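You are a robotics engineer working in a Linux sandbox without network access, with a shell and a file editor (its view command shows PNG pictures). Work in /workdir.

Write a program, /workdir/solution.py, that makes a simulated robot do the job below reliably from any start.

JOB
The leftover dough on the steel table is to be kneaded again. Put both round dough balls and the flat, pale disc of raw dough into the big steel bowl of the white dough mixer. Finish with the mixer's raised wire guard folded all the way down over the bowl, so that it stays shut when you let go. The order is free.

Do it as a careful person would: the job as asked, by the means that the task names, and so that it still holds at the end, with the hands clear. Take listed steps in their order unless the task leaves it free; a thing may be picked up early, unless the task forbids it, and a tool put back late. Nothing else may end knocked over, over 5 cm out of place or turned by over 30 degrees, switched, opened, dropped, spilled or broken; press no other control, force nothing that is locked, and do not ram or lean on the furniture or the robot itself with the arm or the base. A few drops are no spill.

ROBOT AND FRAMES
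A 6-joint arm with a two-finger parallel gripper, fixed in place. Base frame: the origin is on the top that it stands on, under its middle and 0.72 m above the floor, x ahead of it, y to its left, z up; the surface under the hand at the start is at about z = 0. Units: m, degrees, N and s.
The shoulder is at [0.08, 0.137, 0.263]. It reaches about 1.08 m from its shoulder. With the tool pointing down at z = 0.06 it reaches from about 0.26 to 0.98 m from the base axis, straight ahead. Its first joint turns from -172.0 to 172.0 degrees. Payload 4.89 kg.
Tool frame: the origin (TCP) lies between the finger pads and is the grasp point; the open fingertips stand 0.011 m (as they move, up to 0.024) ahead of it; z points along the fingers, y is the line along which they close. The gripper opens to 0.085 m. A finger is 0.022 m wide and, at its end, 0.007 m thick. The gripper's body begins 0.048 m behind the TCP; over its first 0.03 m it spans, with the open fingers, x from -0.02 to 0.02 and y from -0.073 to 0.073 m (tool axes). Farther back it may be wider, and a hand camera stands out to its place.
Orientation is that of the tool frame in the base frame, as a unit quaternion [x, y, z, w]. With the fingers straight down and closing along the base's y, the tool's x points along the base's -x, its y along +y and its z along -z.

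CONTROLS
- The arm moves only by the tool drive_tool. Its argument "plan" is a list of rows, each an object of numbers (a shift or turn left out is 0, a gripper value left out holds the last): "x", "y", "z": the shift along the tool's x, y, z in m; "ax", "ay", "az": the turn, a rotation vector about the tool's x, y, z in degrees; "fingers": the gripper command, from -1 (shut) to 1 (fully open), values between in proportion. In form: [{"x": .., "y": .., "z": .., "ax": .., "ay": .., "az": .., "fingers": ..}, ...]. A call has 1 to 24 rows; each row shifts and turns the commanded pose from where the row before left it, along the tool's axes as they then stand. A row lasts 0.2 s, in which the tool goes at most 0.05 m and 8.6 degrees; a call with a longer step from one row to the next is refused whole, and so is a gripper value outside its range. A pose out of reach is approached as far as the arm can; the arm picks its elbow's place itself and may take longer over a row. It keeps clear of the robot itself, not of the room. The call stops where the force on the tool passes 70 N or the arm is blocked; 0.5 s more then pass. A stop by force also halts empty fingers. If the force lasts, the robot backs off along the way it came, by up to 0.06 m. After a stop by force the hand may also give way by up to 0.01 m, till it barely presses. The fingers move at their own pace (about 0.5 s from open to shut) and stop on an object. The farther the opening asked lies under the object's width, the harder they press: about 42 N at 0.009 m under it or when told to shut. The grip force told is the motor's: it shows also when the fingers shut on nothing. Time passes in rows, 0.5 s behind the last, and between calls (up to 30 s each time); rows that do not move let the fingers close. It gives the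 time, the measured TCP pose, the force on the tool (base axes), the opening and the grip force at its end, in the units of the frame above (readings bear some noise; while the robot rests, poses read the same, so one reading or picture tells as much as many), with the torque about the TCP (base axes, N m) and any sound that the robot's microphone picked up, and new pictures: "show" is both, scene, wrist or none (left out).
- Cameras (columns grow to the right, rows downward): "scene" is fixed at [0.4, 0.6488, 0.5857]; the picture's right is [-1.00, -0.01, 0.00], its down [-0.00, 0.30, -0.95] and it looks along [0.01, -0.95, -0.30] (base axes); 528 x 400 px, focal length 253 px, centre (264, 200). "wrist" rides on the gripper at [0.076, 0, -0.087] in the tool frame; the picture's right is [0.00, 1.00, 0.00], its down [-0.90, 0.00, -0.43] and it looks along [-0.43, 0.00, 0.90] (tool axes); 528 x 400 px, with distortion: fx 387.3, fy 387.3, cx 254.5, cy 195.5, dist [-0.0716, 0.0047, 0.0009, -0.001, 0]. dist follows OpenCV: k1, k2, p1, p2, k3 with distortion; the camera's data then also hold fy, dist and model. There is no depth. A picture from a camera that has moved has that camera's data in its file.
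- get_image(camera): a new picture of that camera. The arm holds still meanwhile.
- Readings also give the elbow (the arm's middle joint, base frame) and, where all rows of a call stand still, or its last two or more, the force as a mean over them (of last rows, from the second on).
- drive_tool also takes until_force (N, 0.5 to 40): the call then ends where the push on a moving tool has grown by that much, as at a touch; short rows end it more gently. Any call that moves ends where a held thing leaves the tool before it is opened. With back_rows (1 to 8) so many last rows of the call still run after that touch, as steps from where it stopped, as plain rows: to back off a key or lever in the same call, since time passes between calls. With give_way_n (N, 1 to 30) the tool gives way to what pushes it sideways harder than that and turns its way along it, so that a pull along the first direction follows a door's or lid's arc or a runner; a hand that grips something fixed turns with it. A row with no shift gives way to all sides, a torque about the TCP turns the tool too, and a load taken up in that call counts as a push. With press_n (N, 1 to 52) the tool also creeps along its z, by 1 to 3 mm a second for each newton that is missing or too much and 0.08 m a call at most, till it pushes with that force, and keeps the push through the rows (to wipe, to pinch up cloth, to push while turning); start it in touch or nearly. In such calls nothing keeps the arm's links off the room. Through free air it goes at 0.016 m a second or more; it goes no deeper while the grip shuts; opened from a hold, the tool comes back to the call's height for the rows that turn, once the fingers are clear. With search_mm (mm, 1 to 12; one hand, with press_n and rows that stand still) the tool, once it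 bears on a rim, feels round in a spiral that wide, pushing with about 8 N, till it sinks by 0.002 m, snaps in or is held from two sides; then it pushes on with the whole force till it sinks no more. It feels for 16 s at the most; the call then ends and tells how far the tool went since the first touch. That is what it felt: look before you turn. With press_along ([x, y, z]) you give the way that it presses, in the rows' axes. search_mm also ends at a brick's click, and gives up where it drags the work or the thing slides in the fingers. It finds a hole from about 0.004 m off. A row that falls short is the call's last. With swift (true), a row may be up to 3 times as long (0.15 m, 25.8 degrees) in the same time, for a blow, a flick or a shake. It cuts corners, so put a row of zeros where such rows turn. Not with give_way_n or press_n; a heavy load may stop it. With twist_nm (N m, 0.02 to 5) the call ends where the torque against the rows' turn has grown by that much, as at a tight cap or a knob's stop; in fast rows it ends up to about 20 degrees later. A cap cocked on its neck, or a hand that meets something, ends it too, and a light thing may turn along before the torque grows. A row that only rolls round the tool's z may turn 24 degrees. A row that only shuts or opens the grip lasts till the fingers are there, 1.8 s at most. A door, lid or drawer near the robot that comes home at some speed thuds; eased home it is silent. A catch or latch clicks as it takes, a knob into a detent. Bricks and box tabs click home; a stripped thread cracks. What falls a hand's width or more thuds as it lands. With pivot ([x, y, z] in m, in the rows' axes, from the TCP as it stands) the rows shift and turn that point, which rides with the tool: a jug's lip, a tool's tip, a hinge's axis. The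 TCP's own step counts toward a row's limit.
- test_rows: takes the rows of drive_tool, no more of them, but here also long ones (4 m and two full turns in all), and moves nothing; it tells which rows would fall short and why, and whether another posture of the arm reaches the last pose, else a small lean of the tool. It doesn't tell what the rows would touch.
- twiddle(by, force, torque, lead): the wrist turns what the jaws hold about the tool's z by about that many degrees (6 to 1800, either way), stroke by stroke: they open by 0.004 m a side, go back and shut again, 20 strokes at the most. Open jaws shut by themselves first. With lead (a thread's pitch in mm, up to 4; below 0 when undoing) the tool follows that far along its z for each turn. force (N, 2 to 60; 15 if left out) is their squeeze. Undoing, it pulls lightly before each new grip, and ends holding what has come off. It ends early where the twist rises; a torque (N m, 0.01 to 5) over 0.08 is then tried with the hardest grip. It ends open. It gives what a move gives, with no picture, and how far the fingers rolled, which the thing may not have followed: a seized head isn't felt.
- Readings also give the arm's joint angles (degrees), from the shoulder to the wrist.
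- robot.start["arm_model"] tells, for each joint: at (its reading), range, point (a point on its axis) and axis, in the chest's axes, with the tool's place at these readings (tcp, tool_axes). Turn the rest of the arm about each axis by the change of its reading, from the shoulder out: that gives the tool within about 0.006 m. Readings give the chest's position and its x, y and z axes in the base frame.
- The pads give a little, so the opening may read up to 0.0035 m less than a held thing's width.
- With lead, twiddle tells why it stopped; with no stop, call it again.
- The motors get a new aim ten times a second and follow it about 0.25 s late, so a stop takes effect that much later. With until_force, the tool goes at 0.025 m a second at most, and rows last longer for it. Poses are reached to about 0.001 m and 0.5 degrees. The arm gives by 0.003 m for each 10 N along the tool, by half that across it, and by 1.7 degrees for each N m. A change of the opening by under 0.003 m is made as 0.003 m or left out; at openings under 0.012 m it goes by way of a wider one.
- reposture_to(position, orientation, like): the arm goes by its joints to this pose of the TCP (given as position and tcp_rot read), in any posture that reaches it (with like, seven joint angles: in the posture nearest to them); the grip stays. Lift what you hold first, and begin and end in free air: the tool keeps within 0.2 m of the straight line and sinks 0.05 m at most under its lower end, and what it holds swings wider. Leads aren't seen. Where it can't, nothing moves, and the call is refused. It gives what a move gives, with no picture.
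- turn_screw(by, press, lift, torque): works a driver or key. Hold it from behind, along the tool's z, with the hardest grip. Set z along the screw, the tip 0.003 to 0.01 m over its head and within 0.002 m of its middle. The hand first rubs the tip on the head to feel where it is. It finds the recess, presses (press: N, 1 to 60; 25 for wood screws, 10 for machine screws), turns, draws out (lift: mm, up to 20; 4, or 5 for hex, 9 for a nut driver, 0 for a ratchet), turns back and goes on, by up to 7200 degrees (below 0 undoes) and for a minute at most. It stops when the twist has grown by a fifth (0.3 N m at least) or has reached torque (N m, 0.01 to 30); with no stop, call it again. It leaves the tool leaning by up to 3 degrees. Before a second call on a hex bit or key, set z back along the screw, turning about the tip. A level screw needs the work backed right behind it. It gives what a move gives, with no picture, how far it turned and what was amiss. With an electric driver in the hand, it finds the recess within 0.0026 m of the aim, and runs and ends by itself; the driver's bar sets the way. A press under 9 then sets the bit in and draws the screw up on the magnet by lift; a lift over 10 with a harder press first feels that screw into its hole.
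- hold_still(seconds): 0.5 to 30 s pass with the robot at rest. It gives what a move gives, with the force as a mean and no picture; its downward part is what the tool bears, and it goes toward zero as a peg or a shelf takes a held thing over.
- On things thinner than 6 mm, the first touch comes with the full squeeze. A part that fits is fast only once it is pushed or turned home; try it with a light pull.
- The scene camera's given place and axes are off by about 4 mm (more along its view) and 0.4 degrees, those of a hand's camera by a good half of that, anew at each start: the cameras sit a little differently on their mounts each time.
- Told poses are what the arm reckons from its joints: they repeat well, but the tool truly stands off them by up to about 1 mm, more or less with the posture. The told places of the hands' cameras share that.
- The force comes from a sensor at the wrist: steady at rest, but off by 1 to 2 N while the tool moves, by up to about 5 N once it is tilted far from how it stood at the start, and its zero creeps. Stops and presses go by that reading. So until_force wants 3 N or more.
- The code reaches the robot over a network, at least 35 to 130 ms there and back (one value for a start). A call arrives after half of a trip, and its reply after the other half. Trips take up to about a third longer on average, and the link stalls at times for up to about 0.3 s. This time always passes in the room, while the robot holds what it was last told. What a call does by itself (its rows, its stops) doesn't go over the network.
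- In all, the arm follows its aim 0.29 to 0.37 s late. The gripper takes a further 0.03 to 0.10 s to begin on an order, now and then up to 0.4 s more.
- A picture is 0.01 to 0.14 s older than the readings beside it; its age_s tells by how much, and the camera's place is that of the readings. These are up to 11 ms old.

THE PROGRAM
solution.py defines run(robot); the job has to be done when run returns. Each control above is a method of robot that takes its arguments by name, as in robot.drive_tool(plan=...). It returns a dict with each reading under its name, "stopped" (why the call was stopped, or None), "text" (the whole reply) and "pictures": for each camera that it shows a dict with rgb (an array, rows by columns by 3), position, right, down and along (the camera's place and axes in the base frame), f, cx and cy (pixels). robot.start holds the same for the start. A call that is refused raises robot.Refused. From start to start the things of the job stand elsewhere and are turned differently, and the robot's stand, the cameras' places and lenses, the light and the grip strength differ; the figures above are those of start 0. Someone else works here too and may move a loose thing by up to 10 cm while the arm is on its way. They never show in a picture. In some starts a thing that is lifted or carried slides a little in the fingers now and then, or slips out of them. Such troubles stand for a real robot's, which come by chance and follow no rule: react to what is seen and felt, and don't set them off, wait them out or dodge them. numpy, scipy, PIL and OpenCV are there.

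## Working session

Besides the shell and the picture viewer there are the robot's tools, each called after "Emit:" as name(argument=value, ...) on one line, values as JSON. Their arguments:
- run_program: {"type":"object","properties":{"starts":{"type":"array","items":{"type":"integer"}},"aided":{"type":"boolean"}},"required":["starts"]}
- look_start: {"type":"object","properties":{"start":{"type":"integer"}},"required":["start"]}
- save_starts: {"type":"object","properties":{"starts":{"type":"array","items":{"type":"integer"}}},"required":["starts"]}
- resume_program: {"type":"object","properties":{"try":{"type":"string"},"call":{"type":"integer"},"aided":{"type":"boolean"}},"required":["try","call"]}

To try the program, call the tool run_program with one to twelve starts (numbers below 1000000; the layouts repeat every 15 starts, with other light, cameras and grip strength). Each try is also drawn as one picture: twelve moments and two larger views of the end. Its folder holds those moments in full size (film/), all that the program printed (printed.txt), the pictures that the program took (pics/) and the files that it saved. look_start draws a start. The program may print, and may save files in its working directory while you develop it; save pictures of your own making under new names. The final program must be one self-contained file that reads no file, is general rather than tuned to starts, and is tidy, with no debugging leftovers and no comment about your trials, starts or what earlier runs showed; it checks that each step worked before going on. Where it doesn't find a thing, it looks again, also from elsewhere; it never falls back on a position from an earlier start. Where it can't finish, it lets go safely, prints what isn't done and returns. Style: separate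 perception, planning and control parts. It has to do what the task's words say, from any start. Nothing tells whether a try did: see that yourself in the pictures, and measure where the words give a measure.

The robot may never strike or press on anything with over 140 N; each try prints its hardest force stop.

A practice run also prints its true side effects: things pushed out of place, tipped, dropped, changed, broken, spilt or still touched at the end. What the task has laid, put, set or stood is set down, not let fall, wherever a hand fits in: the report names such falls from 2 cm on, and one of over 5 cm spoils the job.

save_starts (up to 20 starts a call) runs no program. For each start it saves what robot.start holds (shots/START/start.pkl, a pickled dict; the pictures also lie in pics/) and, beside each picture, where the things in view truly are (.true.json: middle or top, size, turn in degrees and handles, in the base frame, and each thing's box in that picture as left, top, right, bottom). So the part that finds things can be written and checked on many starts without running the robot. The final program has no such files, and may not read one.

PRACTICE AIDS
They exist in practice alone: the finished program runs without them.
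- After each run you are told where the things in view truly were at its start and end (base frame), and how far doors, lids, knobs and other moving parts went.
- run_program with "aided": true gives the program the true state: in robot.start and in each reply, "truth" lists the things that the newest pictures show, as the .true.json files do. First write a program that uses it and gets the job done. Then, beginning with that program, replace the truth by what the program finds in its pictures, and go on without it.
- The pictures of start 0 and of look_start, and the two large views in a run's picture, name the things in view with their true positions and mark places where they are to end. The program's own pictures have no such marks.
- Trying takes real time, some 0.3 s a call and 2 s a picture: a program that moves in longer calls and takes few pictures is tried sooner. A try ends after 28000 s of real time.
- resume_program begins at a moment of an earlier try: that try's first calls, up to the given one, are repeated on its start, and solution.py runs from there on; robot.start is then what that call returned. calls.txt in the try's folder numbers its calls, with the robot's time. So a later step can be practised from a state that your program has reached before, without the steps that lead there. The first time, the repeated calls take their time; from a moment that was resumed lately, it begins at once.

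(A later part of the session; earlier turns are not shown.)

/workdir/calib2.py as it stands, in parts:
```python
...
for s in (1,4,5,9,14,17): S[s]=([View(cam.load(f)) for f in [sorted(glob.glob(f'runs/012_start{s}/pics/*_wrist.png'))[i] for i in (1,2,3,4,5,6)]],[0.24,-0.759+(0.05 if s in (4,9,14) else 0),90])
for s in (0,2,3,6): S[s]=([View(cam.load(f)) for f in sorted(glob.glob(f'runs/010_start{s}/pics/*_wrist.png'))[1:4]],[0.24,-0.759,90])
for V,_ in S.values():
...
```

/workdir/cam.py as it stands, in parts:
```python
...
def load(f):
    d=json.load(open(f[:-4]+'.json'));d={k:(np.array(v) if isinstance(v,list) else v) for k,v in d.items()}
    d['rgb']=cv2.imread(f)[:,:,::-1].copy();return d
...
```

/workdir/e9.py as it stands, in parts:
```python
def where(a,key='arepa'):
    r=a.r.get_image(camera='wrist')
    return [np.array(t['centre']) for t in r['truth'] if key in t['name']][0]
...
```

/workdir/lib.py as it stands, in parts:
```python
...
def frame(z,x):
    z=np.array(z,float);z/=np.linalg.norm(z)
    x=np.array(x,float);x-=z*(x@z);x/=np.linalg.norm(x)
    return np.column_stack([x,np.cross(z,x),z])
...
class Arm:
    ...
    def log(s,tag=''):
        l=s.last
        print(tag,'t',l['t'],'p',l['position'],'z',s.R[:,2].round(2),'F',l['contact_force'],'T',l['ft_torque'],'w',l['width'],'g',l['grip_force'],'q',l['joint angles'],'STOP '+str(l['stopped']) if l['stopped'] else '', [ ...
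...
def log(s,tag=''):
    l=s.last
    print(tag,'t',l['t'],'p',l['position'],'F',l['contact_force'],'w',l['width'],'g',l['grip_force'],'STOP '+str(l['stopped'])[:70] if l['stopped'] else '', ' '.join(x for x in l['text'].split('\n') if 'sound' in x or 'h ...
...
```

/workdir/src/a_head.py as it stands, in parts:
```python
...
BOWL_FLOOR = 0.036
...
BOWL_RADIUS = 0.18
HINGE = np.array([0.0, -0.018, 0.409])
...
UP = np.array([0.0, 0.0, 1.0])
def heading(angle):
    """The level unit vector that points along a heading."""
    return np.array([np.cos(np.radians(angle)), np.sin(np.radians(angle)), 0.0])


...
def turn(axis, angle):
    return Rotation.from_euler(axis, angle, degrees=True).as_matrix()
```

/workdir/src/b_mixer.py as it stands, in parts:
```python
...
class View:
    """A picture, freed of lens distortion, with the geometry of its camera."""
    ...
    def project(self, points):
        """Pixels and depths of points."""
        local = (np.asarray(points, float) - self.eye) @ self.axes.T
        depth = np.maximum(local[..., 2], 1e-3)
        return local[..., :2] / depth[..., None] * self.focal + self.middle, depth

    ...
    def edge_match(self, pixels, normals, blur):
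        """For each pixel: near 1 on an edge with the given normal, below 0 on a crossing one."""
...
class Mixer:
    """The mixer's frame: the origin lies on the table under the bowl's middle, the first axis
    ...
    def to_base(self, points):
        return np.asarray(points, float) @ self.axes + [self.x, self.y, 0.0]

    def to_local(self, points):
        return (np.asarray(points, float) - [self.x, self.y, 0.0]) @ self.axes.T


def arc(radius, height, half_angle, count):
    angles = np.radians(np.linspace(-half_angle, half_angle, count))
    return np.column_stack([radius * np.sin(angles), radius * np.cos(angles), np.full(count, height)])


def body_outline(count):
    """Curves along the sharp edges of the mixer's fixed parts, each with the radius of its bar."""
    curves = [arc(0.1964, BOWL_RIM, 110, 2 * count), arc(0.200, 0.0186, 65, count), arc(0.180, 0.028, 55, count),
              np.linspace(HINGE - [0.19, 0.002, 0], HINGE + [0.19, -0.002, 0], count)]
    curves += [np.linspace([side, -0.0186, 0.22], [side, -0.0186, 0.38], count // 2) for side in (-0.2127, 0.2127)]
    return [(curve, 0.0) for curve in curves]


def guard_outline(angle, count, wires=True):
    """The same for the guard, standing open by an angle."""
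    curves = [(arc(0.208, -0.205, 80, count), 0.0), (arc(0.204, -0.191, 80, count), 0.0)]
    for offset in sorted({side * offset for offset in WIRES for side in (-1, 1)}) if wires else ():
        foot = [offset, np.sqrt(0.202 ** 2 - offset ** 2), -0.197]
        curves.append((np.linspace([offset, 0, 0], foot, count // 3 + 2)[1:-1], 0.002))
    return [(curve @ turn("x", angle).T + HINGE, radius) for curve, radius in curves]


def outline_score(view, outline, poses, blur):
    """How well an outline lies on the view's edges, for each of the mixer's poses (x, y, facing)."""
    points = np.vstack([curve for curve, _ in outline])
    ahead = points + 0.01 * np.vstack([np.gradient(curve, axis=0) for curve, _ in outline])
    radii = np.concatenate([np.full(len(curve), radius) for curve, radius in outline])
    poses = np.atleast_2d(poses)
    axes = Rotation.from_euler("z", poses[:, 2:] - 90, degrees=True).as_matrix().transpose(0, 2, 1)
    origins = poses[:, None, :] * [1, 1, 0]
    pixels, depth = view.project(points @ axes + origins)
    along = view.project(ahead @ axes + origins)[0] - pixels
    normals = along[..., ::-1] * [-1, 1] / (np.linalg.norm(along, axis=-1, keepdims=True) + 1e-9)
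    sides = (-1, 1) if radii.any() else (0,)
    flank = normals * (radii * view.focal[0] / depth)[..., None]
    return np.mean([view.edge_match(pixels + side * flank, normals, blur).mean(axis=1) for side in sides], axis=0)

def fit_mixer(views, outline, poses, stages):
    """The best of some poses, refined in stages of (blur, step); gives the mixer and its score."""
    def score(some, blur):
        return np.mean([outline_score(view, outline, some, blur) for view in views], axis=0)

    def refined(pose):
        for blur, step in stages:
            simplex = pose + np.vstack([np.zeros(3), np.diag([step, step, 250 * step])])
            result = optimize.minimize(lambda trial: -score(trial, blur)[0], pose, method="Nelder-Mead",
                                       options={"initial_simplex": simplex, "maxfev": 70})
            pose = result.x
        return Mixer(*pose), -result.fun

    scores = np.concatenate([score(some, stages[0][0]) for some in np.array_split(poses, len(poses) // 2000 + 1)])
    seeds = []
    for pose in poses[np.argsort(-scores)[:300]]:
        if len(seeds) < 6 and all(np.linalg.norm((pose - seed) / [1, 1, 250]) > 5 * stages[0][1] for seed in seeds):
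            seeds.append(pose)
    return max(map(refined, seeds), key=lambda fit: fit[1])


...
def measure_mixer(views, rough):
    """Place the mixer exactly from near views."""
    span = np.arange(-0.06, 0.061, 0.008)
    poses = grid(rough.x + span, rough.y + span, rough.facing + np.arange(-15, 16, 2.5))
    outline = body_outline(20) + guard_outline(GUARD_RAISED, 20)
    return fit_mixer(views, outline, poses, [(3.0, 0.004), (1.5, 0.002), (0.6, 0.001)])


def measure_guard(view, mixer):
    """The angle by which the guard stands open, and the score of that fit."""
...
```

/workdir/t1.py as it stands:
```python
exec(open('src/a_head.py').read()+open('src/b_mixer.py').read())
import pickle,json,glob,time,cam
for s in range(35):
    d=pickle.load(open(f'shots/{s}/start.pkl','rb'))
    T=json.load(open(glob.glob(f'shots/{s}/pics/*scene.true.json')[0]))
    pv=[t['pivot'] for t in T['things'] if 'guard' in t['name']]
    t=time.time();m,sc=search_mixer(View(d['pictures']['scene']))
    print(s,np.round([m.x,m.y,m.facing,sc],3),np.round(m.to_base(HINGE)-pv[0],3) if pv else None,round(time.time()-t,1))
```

```bash
cd /workdir; python3 - <<'E'
import re
s=open('src/b_mixer.py').read()
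a=s.index('def body_outline');b=s.index('def fit_mixer')
new='''def body_outline(count):
    """Curves along the sharp edges of the mixer's fixed parts: rim, foot ring, hinge and side walls."""
    curves = [arc(0.198, 0.194, 110, 2 * count), arc(0.2005, 0.015, 65, count), arc(0.179, 0.0265, 55, count),
              np.linspace([-0.19, -0.0135, 0.4105], [0.19, -0.0135, 0.4105], count)]
    return curves + [np.linspace([side, -0.0295, 0.22], [side, -0.0295, 0.38], count // 2) for side in (-0.214, 0.214)]


def guard_outline(angle, count, wires=True):
    """Curves along the guard's band and wires when it stands open by an angle."""
    curves = [arc(0.210, -0.2055, 85, count) - [0, 0.0055, 0], arc(0.2075, -0.1935, 85, count) - [0, 0.004, 0]]
    if wires:
        for foot in arc(0.2005, -0.200, 77.1, 13):
            curves.append(np.linspace([1.02 * foot[0], 0.002, 0.0], foot, count // 3 + 2)[1:-1])
    return [curve @ turn("x", angle).T + HINGE for curve in curves]


def outline_score(view, outline, poses, blur):
    """How well an outline lies on the view's edges, for each of the mixer's poses (x, y, facing)."""
    points = np.vstack(outline)
    ahead = points + 0.01 * np.vstack([np.gradient(curve, axis=0) for curve in outline])
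    poses = np.atleast_2d(poses)
    axes = Rotation.from_euler("z", poses[:, 2:] - 90, degrees=True).as_matrix().transpose(0, 2, 1)
    origins = poses[:, None, :] * [1, 1, 0]
    pixels = view.project(points @ axes + origins)
    along = view.project(ahead @ axes + origins) - pixels
    normals = along[..., ::-1] * [-1, 1] / (np.linalg.norm(along, axis=-1, keepdims=True) + 1e-9)
    return view.edge_match(pixels, normals, blur).mean(axis=1)


'''
s=s[:a]+new+s[b:]
s=s.replace('''        """Pixels and depths of points."""''','''        """The pixels at which points are seen."""''').replace('''        depth = np.maximum(local[..., 2], 1e-3)
        return local[..., :2] / depth[..., None] * self.focal + self.middle, depth''','''        return local[..., :2] / np.maximum(local[..., 2:], 1e-3) * self.focal + self.middle''')
open('src/b_mixer.py','w').write(s)
E
sed -i '/^WIRES/d' src/a_head.py
cat > t4.py <<'E'
exec(open('src/a_head.py').read()+open('src/b_mixer.py').read())
import glob,cam,time
for idx in ((1,2),(1,3),(2,3),(1,2,3),(3,4),(1,2,3,4),(4,)):
  print(idx)
  for s in (1,4,5,9,14,17):
    F=sorted(glob.glob(f'runs/012_start{s}/pics/*_wrist.png'));dy=0.05 if s in (4,9,14) else 0
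    V=[View(cam.load(F[i])) for i in idx]
    m,sc=measure_mixer(V,Mixer(0.26,-0.79+dy,97))
    top=m.to_base(HINGE+[0,0,.283])-[.24,-.777+dy,.692];low=m.to_base([0,.185,0])-[.24,-.574+dy,0]
    print('  ',s,np.round([m.facing-90,sc],2),np.round(top[:2]*1000,1),np.round(low[:2]*1000,1),np.round(measure_guard(V[-1],m),2))
E
python3 t4.py; python3 t1.py | awk '{print $5}' | tr '\n' ' '
```

```text
(1, 2)
   1 [-0.3   0.39] [0.7 4. ] [1.8 4. ] [135.1    0.42]
   4 [0.44 0.38] [-5.4  3.3] [-6.9  3.3] [134.8    0.35]
   5 [-1.54  0.36] [3.3 5.1] [8.8 5.1] [135.9    0.31]
   9 [-0.93  0.39] [0.1 2.9] [3.3 2.9] [134.7    0.43]
   14 [-0.09  0.36] [ 0.1 -0.1] [ 0.4 -0.1] [134.6    0.37]
   17 [-0.33  0.4 ] [4.  1.7] [5.2 1.7] [134.8    0.45]
(1, 3)
   1 [0.07 0.41] [0.1 3.4] [-0.2  3.4] [134.9    0.29]
   4 [0.27 0.4 ] [-6.1  3.9] [-7.   3.9] [134.9    0.24]
   5 [-0.66  0.38] [2.9 5.1] [5.2 5.1] [134.4    0.28]
   9 [0.56 0.4 ] [-2.   2.8] [-4.   2.8] [133.2    0.25]
   14 [-0.51  0.39] [-0.1  2.4] [1.7 2.4] [135.5    0.36]
   17 [0.12 0.42] [2.7 1.1] [2.3 1.1] [134.1   0.3]
(2, 3)
   1 [0.07 0.38] [0.5 3.3] [0.2 3.3] [134.9    0.28]
   4 [0.33 0.36] [-6.5  5. ] [-7.7  5. ] [135.1    0.22]
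   5 [-0.84  0.34] [3.  4.6] [6.  4.6] [134.3    0.28]
   9 [0.62 0.37] [-2.4  2.8] [-4.6  2.8] [133.3    0.25]
   14 [-1.05  0.38] [0.3 1.9] [4.  1.9] [135.5    0.36]
   17 [0.11 0.39] [2.9 1.1] [2.5 1.1] [134.1   0.3]
(1, 2, 3)
   1 [-0.02  0.39] [0.4 3.3] [0.5 3.3] [134.8    0.28]
   4 [0.35 0.38] [-6.5  4.9] [-7.7  4.9] [135.1    0.22]
   5 [-0.9   0.36] [3.  4.8] [6.2 4.7] [134.4    0.27]
   9 [0.59 0.39] [-2.2  2.7] [-4.3  2.7] [133.2    0.25]
   14 [-0.56  0.37] [0.2 2. ] [2.1 2. ] [135.2    0.35]
   17 [0.11 0.4 ] [3.  1.1] [2.6 1.1] [134.1   0.3]
(3, 4)
   1 [-0.59  0.31] [1.7 1.2] [3.8 1.2] [134.3    0.27]
   4 [-0.95  0.25] [-3.  -0.3] [ 0.4 -0.3] [135.     0.23]
   5 [0.62 0.25] [ 1.  -0.2] [-1.2 -0.2] [134.4    0.22]
   9 [0.02 0.28] [-1.9  0.4] [-2.   0.4] [134.8    0.29]
   14 [-0.67  0.32] [-0.7 -0.1] [ 1.6 -0.1] [134.6    0.31]
   17 [0.1 0.3] [1.7 1.7] [1.4 1.7] [134.     0.29]
(1, 2, 3, 4)
   1 [-0.33  0.34] [0.8 2.5] [2.  2.5] [134.5    0.27]
   4 [-0.98  0.3 ] [-4.4  1. ] [-1.  1.] [134.6    0.25]
   5 [0.03 0.3 ] [2.4 0.8] [2.3 0.8] [119.1    0.17]
   9 [-0.01  0.34] [-1.8  0.5] [-1.8  0.5] [134.8    0.29]
   14 [-0.52  0.33] [-0.2 -0.4] [ 1.6 -0.5] [134.5    0.29]
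   17 [0.01 0.35] [2.7 1.3] [2.7 1.3] [134.     0.25]
(4,)
   1 [-0.95  0.24] [0.8 1.2] [4.2 1.1] [134.5    0.28]
   4 [-0.31  0.23] [-0.2 -3.9] [ 0.9 -3.9] [134.5    0.27]
   5 [-0.97  0.24] [-4.1  1.9] [-0.7  1.9] [134.5   0.3]
   9 [0.07 0.24] [-2.1 -0.8] [-2.4 -0.8] [134.6   0.3]
   14 [-0.84  0.25] [-0.6 -0.6] [ 2.4 -0.6] [134.4    0.32]
   17 [-0.21  0.25] [-2.7  3.4] [-1.9  3.4] [134.5    0.33]
90.477 90.247 88.442 87.461 85.49 91.34 85.33 90.589 86.529 90.173 97.947 88.454 88.098 96.118 90.616 91.234 86.977 89.186 82.376 90.085 88.724 91.916 85.254 95.031 88.505 88.587 87.962 93.609 90.55 84.876 86.785 90.282 90.239 90.751 95.478 
```

```bash
cd /workdir; cat > t5.py <<'E'
exec(open('src/a_head.py').read()+open('src/b_mixer.py').read())
import glob,cam
F=[sorted(glob.glob(f'runs/012_start{s}/pics/*_wrist.png'))[i] for s,i in ((1,5),(4,7),(5,8),(7,1),(9,5),(14,7),(17,8))]
F+=['runs/010_start0/pics/018_wrist.png','runs/010_start0/pics/022_wrist.png','runs/010_start0/pics/025_wrist.png','runs/010_start0/pics/027_wrist.png']+sorted(glob.glob('runs/010_start3/pics/*_wrist.png'))[-6:]+sorted(glob.glob('runs/010_start6/pics/*_wrist.png'))[-1:]
ims=[]
for f in F:
    v=View(cam.load(f))
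    L=np.log(cv2.GaussianBlur(v.rgb.astype(np.float32),(0,0),1.2)+8)
    y=(L[...,0]+L[...,1])/2-L[...,2];r=L[...,0]-L[...,1];g=v.rgb.mean(2)
    ok=(g>20)&(g<240)
    y0,r0=np.median(y[ok]),np.median(r[ok]);print(f,y0,r0)
    m=cv2.applyColorMap(np.clip((y-y0+0.1)/0.5*255,0,255).astype(np.uint8),cv2.COLORMAP_JET)
    ims.append(cv2.resize(np.hstack([v.rgb[:,:,::-1],m]),None,fx=0.62,fy=0.62,interpolation=cv2.INTER_AREA))
cv2.imwrite('v/a.png',np.vstack([np.hstack(ims[i:i+3]) for i in range(0,18,3)]))
E
python3 t5.py
```

```text
runs/012_start1/pics/012_wrist.png 0.012006998 -0.036249638
runs/012_start4/pics/016_wrist.png 0.053074837 -0.043522358
runs/012_start5/pics/019_wrist.png 0.12558746 0.02973938
runs/012_start7/pics/002_wrist.png -0.02645564 -0.05393243
runs/012_start9/pics/012_wrist.png 0.0009820461 -0.05523753
runs/012_start14/pics/016_wrist.png -0.008117199 -0.02776432
runs/012_start17/pics/020_wrist.png 0.08947849 0.0053138733
runs/010_start0/pics/018_wrist.png -0.0019009113 -0.062104702
runs/010_start0/pics/022_wrist.png 0.004678726 -0.05537367
runs/010_start0/pics/025_wrist.png 6.055832e-05 -0.05861187
runs/010_start0/pics/027_wrist.png -0.0010194778 -0.06018448
runs/010_start3/pics/026_wrist.png 0.181247 0.059493065
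runs/010_start3/pics/029_wrist.png 0.20283389 0.067175865
runs/010_start3/pics/031_wrist.png 0.20411563 0.06906843
runs/010_start3/pics/033_wrist.png 0.20266008 0.07073164
runs/010_start3/pics/035_wrist.png 0.17199433 0.058922887
runs/010_start3/pics/038_wrist.png 0.1627171 0.052248955
runs/010_start6/pics/038_wrist.png 0.08056724 -0.027797222
```

View /workdir/v/a.png

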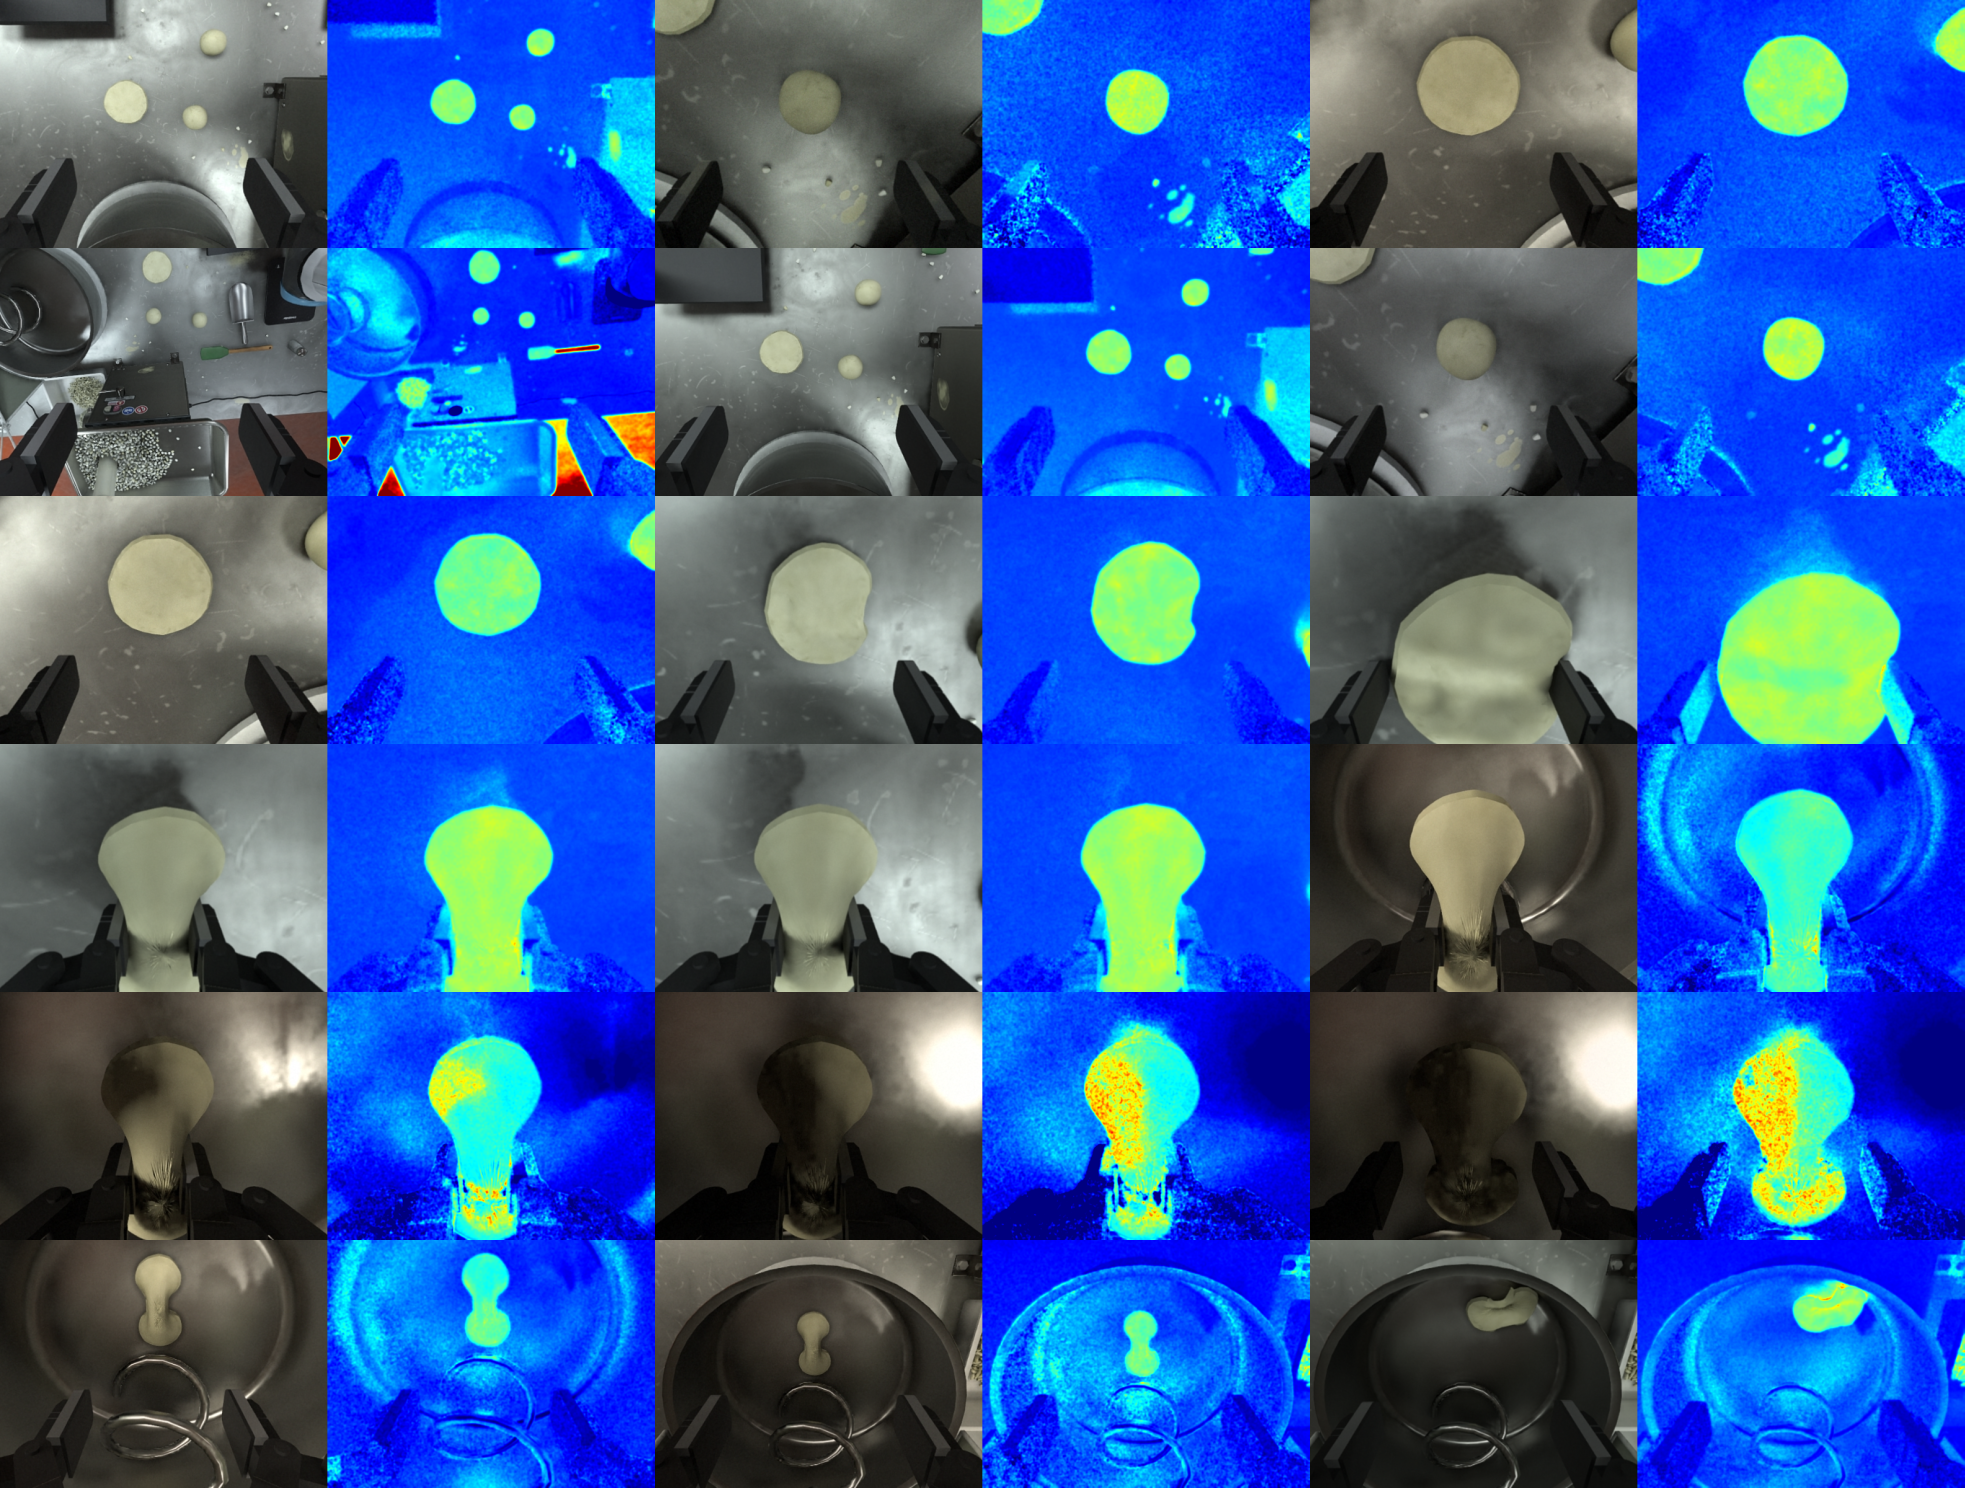

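```bash
cd /workdir; cat > src/c_dough.py <<'E'
CELL = 0.001             # size of a cell in a plan view
DOUGH_TINT = 0.08        # dough is at least this much yellower than the steel around it


@dataclass
class Piece:
    """A piece of dough: the points of its footprint, and the radius of the widest circle in it."""
    points: np.ndarray
    radius: float

    @property
    def centre(self):
        return self.points.mean(axis=0)

    @property
    def area(self):
        return len(self.points) * CELL ** 2

    @property
    def flat(self):
        return self.radius > 0.033

    def span(self, direction):
        """Where the piece begins and ends along a line through its centre, measured from there."""
        offsets = self.points - self.centre
        along = offsets[np.abs(offsets @ np.cross(UP, direction)) < 0.006] @ direction
        return (along.min(), along.max()) if len(along) else (0.0, 0.0)


def dough_tint(view):
    """For each pixel, how much it has of the dough's pale yellow, against the picture's own grey."""
    rgb = cv2.GaussianBlur(view.rgb.astype(np.float32), (0, 0), 1.2)
    red, green, blue = np.log(rgb + 8).transpose(2, 0, 1)
    brightness = rgb.mean(axis=2)
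    lit = (brightness > 20) & (brightness < 240)
    yellowness, redness = (part - np.median(part[lit]) for part in ((red + green) / 2 - blue, red - green))
    return np.where((np.abs(redness) < 0.15) & (yellowness < 0.6), yellowness * np.sqrt(brightness / 100), 0)


def roughness(view):
    """For each pixel, how fast the brightness changes there."""
    grey = cv2.GaussianBlur(np.log(view.rgb.mean(axis=2, dtype=np.float32) + 30), (0, 0), 1.2)
    return np.hypot(cv2.Sobel(grey, -1, 1, 0), cv2.Sobel(grey, -1, 0, 1)) / 8


def plan_view(view, image, centre, reach, height):
    """An image of the view, redrawn on a level square about a centre; also gives the square's corner."""
    corner = np.array([centre[0] - reach, centre[1] - reach, height])
    lens = np.diag([*view.focal, 1.0])
    lens[:2, 2] = view.middle
    warp = lens @ view.axes @ np.column_stack([[CELL, 0, 0], [0, CELL, 0], corner - view.eye])
    size = (round(2 * reach / CELL),) * 2
    return cv2.warpPerspective(image, warp, size, flags=cv2.INTER_LINEAR | cv2.WARP_INVERSE_MAP), corner


def patches(mask):
    """The connected patches of a mask that are not crumbs, each as (window, filled mask in it)."""
    disk = cv2.getStructuringElement(cv2.MORPH_ELLIPSE, (11, 11))
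    labels, _ = ndimage.label(cv2.morphologyEx(mask.astype(np.uint8), cv2.MORPH_OPEN, disk))
    for label, box in enumerate(ndimage.find_objects(labels), 1):
        window = tuple(slice(max(side.start - 12, 0), side.stop + 12) for side in box)
        patch = ndimage.binary_fill_holes(labels[window] == label)
        if patch.sum() * CELL ** 2 > 7e-4:
            yield window, patch


def lobes(patch):
    """A patch cut at its necks into parts that are each as thick as a ball."""
    cores, count = ndimage.label(ndimage.distance_transform_edt(patch) > 0.0195 / CELL)
    if count < 2:
        return [patch]
    nearest = cores[tuple(ndimage.distance_transform_edt(cores == 0, return_distances=False, return_indices=True))]
    return [patch & (nearest == core) for core in range(1, count + 1)]


def find_dough(view, kind, centre, reach):
    """The pieces of a kind ("ball" or "disc") that lie on the table within reach of a centre."""
    height = 0.012
    tint, corner = plan_view(view, dough_tint(view), centre, reach, height)
    rough, _ = plan_view(view, roughness(view), centre, reach, height)

    def piece(patch, window):
        rows, columns = np.nonzero(patch)
        points = corner + CELL * np.column_stack([columns + window[1].start, rows + window[0].start, 0 * rows])
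        found = Piece(points, ndimage.distance_transform_edt(patch).max() * CELL)
        if not found.flat:
            found.points = view.eye + (points - view.eye) * (0.021 - view.eye[2]) / (height - view.eye[2])
        return found

    parts, wholes = [], []
    for window, patch in patches(tint > DOUGH_TINT):
        level = np.percentile(tint[window][patch], 70)
        fringe = ndimage.binary_dilation(patch, iterations=10) & (tint[window] > 0.35 * level)
        patch = ndimage.binary_fill_holes(patch & (tint[window] > 0.5 * level))
        sharp = np.sum(patch & (tint[window] > 0.65 * level)) > 0.6 * fringe.sum()
        if sharp and np.median(rough[window][patch]) < 0.035:
            wholes.append(piece(patch, window))
            parts += [piece(part, window) for part in lobes(patch)]
    if kind == "ball":
        return [part for part in parts if 0.013 < part.radius < 0.033 and 11e-4 < part.area < 36e-4]
    discs = [part for part in parts if part.flat and part.area < 110e-4]
    folded = [whole for whole in wholes if whole.radius > 0.013 and 24e-4 < whole.area < 70e-4
              and np.linalg.norm(whole.points - whole.centre, axis=1).max() > 0.039]
    return discs or folded


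def dough_in_bowl(view, mixer):
    """The points of the bowl's floor that dough covers, in the mixer's frame."""
    tint, corner = plan_view(view, dough_tint(view), mixer.to_base([0, 0, 0]), BOWL_RADIUS, BOWL_FLOOR + 0.02)
    covered = np.zeros(tint.shape, bool)
    for window, patch in patches(tint > DOUGH_TINT):
        covered[window] |= patch
    rows, columns = np.nonzero(covered)
    points = mixer.to_local(corner + CELL * np.column_stack([columns, rows, 0 * rows]))
    return points[np.hypot(points[:, 0], points[:, 1]) < BOWL_RADIUS - 0.01]


def values_at(view, image, points):
    pixels = view.project(points)
    return ndimage.map_coordinates(image, [pixels[..., 1], pixels[..., 0]], order=1)


def shows_dough(view, points):
    """Whether the view shows dough at most of these points."""
    return np.mean(values_at(view, dough_tint(view), points) > 0.75 * DOUGH_TINT) > 0.8


def clutter_map(view, piece):
    """For each pixel, from 0 to 1, how much it shows of things other than the bare table and a piece."""
    own = np.zeros(view.rgb.shape[:2], np.uint8)
    cv2.fillConvexPoly(own, cv2.convexHull(view.project(piece.points).astype(np.int32)), 1)
    busy = (roughness(view) > 0.04) | (dough_tint(view) > DOUGH_TINT)
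    return (busy & (cv2.dilate(own, np.ones((15, 15), np.uint8)) == 0)).astype(np.float32)


E
cat > t6.py <<'E'
exec(open('src/a_head.py').read()+open('src/b_mixer.py').read()+open('src/c_dough.py').read())
import glob,cam,time
def rep(f):
    v=View(cam.load(f));t=time.time()
    print(f[5:],end=' ')
    for k in ('disc','ball'):
        for p in find_dough(v,k,[.3,-.38],.45): print(f'{k}({p.centre[0]:.3f},{p.centre[1]:.3f} r{p.radius*1e3:.0f} a{p.area*1e4:.0f} w{np.diff(p.span(heading(0)))[0]*1e3:.0f})',end=' ')
    print(round(time.time()-t,2))
for s in (1,4,5,7,9,14,17):
    F=sorted(glob.glob(f'runs/012_start{s}/pics/*_wrist.png'))
    for i in (1,5,7,8): rep(F[i])
    print('  bowl',len(dough_in_bowl(View(cam.load(F[6])),Mixer(.24,-.759+(.05 if s in (4,9,14) else 0),90)))/100)
for s in (0,2,3,6):
    F=sorted(glob.glob(f'runs/010_start{s}/pics/*_wrist.png'))
    for i in (3,4,5): rep(F[i])
    if s>2: print('  bowl',len(dough_in_bowl(View(cam.load(F[-1])),Mixer(.24,-.759,90)))/100)
for s in (1,5,7,9,10,11,12,13,15,23,27): rep(glob.glob(f'shots/{s}/pics/*wrist.png')[0])
E
python3 t6.py
```

```text
012_start1/pics/002_wrist.png 0.06
012_start1/pics/012_wrist.png disc(0.171,-0.370 r48 a77 w99) ball(0.326,-0.402 r28 a26 w55) ball(0.360,-0.241 r27 a25 w56) 0.07
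012_start1/pics/016_wrist.png ball(0.327,-0.402 r29 a29 w57) 0.06
012_start1/pics/019_wrist.png disc(0.171,-0.368 r48 a76 w97) 0.06
  bowl 0.0
012_start4/pics/002_wrist.png 0.06
012_start4/pics/012_wrist.png disc(0.164,-0.320 r48 a78 w99) ball(0.320,-0.353 r28 a26 w56) ball(0.354,-0.191 r27 a26 w56) 0.07
012_start4/pics/016_wrist.png ball(0.324,-0.356 r29 a30 w57) 0.06
012_start4/pics/019_wrist.png disc(0.168,-0.318 r48 a78 w99) 0.06
  bowl 0.0
012_start5/pics/002_wrist.png 0.06
012_start5/pics/012_wrist.png disc(0.174,-0.367 r48 a76 w98) ball(0.328,-0.400 r28 a26 w55) ball(0.361,-0.239 r27 a25 w56) 0.07
012_start5/pics/016_wrist.png ball(0.326,-0.401 r28 a28 w56) 0.06
012_start5/pics/019_wrist.png disc(0.173,-0.366 r47 a73 w95) 0.06
  bowl 0.0
012_start7/pics/002_wrist.png disc(0.168,-0.370 r47 a74 w97) ball(0.324,-0.402 r27 a25 w55) ball(0.358,-0.243 r26 a24 w54) 0.07
012_start7/pics/011_wrist.png disc(0.171,-0.367 r47 a75 w97) ball(0.325,-0.400 r27 a25 w55) ball(0.359,-0.241 r27 a25 w55) 0.07
012_start7/pics/016_wrist.png ball(0.326,-0.402 r28 a28 w55) 0.06
012_start7/pics/019_wrist.png disc(0.172,-0.367 r47 a72 w96) 0.06
  bowl 0.0
012_start9/pics/002_wrist.png 0.06
012_start9/pics/012_wrist.png disc(0.168,-0.320 r48 a77 w99) ball(0.324,-0.352 r28 a26 w55) ball(0.357,-0.191 r27 a25 w55) 0.07
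012_start9/pics/017_wrist.png ball(0.325,-0.354 r29 a29 w57) 0.06
012_start9/pics/020_wrist.png disc(0.170,-0.318 r48 a76 w98) 0.06
  bowl 0.0
012_start14/pics/002_wrist.png 0.06
012_start14/pics/012_wrist.png disc(0.170,-0.318 r47 a75 w97) ball(0.324,-0.351 r27 a25 w55) ball(0.358,-0.191 r27 a25 w55) 0.07
012_start14/pics/016_wrist.png ball(0.326,-0.354 r28 a28 w55) ball(0.204,-0.342 r14 a12 w39) 0.06
012_start14/pics/019_wrist.png disc(0.171,-0.318 r47 a72 w96) 0.07
  bowl 0.0
012_start17/pics/002_wrist.png 0.06
012_start17/pics/012_wrist.png disc(0.173,-0.371 r48 a77 w99) ball(0.328,-0.403 r28 a26 w55) ball(0.361,-0.243 r27 a25 w55) 0.07
012_start17/pics/017_wrist.png ball(0.328,-0.403 r29 a29 w57) ball(0.202,-0.392 r14 a13 w42) 0.06
012_start17/pics/020_wrist.png disc(0.172,-0.370 r48 a76 w97) 0.06
  bowl 0.0
010_start0/pics/007_wrist.png disc(0.170,-0.372 r48 a76 w98) ball(0.324,-0.405 r27 a26 w55) ball(0.358,-0.246 r27 a25 w55) 0.07
010_start0/pics/010_wrist.png disc(0.169,-0.372 r47 a72 w95) 0.06
010_start0/pics/018_wrist.png disc(0.160,-0.372 r40 a71 w80) 0.07
010_start2/pics/007_wrist.png disc(0.170,-0.371 r48 a77 w99) ball(0.324,-0.405 r28 a26 w54) ball(0.359,-0.244 r27 a25 w55) 0.08
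010_start2/pics/009_wrist.png disc(0.169,-0.370 r48 a75 w97) 0.07
010_start2/pics/018_wrist.png disc(0.158,-0.370 r41 a74 w82) 0.07
010_start3/pics/007_wrist.png disc(0.170,-0.370 r48 a76 w98) ball(0.324,-0.403 r28 a26 w55) ball(0.358,-0.243 r27 a25 w55) 0.08
010_start3/pics/009_wrist.png disc(0.169,-0.368 r47 a72 w95) 0.07
010_start3/pics/018_wrist.png disc(0.158,-0.368 r40 a71 w81) 0.06
  bowl 52.0
010_start6/pics/007_wrist.png disc(0.167,-0.372 r48 a78 w99) ball(0.323,-0.404 r28 a26 w55) ball(0.356,-0.243 r27 a25 w55) 0.07
010_start6/pics/009_wrist.png disc(0.169,-0.370 r48 a75 w97) 0.06
010_start6/pics/018_wrist.png disc(0.158,-0.370 r41 a73 w81) 0.06
  bowl 56.88
/1/pics/000_wrist.png disc(0.175,-0.372 r43 a71 w86) ball(0.327,-0.404 r28 a26 w55) 0.07
/5/pics/000_wrist.png ball(0.326,-0.398 r27 a26 w54) ball(0.359,-0.239 r27 a25 w55) 0.07
/7/pics/000_wrist.png disc(0.168,-0.370 r48 a75 w97) ball(0.324,-0.402 r27 a24 w55) ball(0.176,-0.102 r16 a21 w34) 0.07
/9/pics/000_wrist.png disc(0.189,-0.324 r26 a41 w49) ball(0.324,-0.356 r27 a25 w54) ball(0.178,-0.060 r13 a16 w25) 0.07
/10/pics/000_wrist.png disc(0.164,-0.374 r48 a76 w98) ball(0.320,-0.406 r27 a25 w56) 0.07
/11/pics/000_wrist.png ball(0.321,-0.355 r27 a25 w54) ball(0.354,-0.194 r26 a24 w55) 0.07
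/12/pics/000_wrist.png disc(0.167,-0.374 r48 a76 w98) ball(0.323,-0.406 r28 a25 w56) ball(0.174,-0.106 r16 a20 w33) 0.07
/13/pics/000_wrist.png disc(0.169,-0.376 r48 a75 w97) ball(0.325,-0.409 r27 a25 w55) 0.08
/15/pics/000_wrist.png disc(0.188,-0.374 r25 a40 w49) ball(0.324,-0.409 r27 a26 w55) ball(0.358,-0.247 r26 a24 w55) ball(0.180,-0.107 r14 a18 w26) 0.07
/23/pics/000_wrist.png disc(0.168,-0.368 r48 a77 w98) ball(0.324,-0.401 r28 a26 w57) ball(0.176,-0.102 r17 a21 w34) 0.07
/27/pics/000_wrist.png disc(0.172,-0.373 r48 a77 w99) ball(0.329,-0.404 r27 a25 w55) ball(0.177,-0.103 r17 a24 w35) 0.08
```

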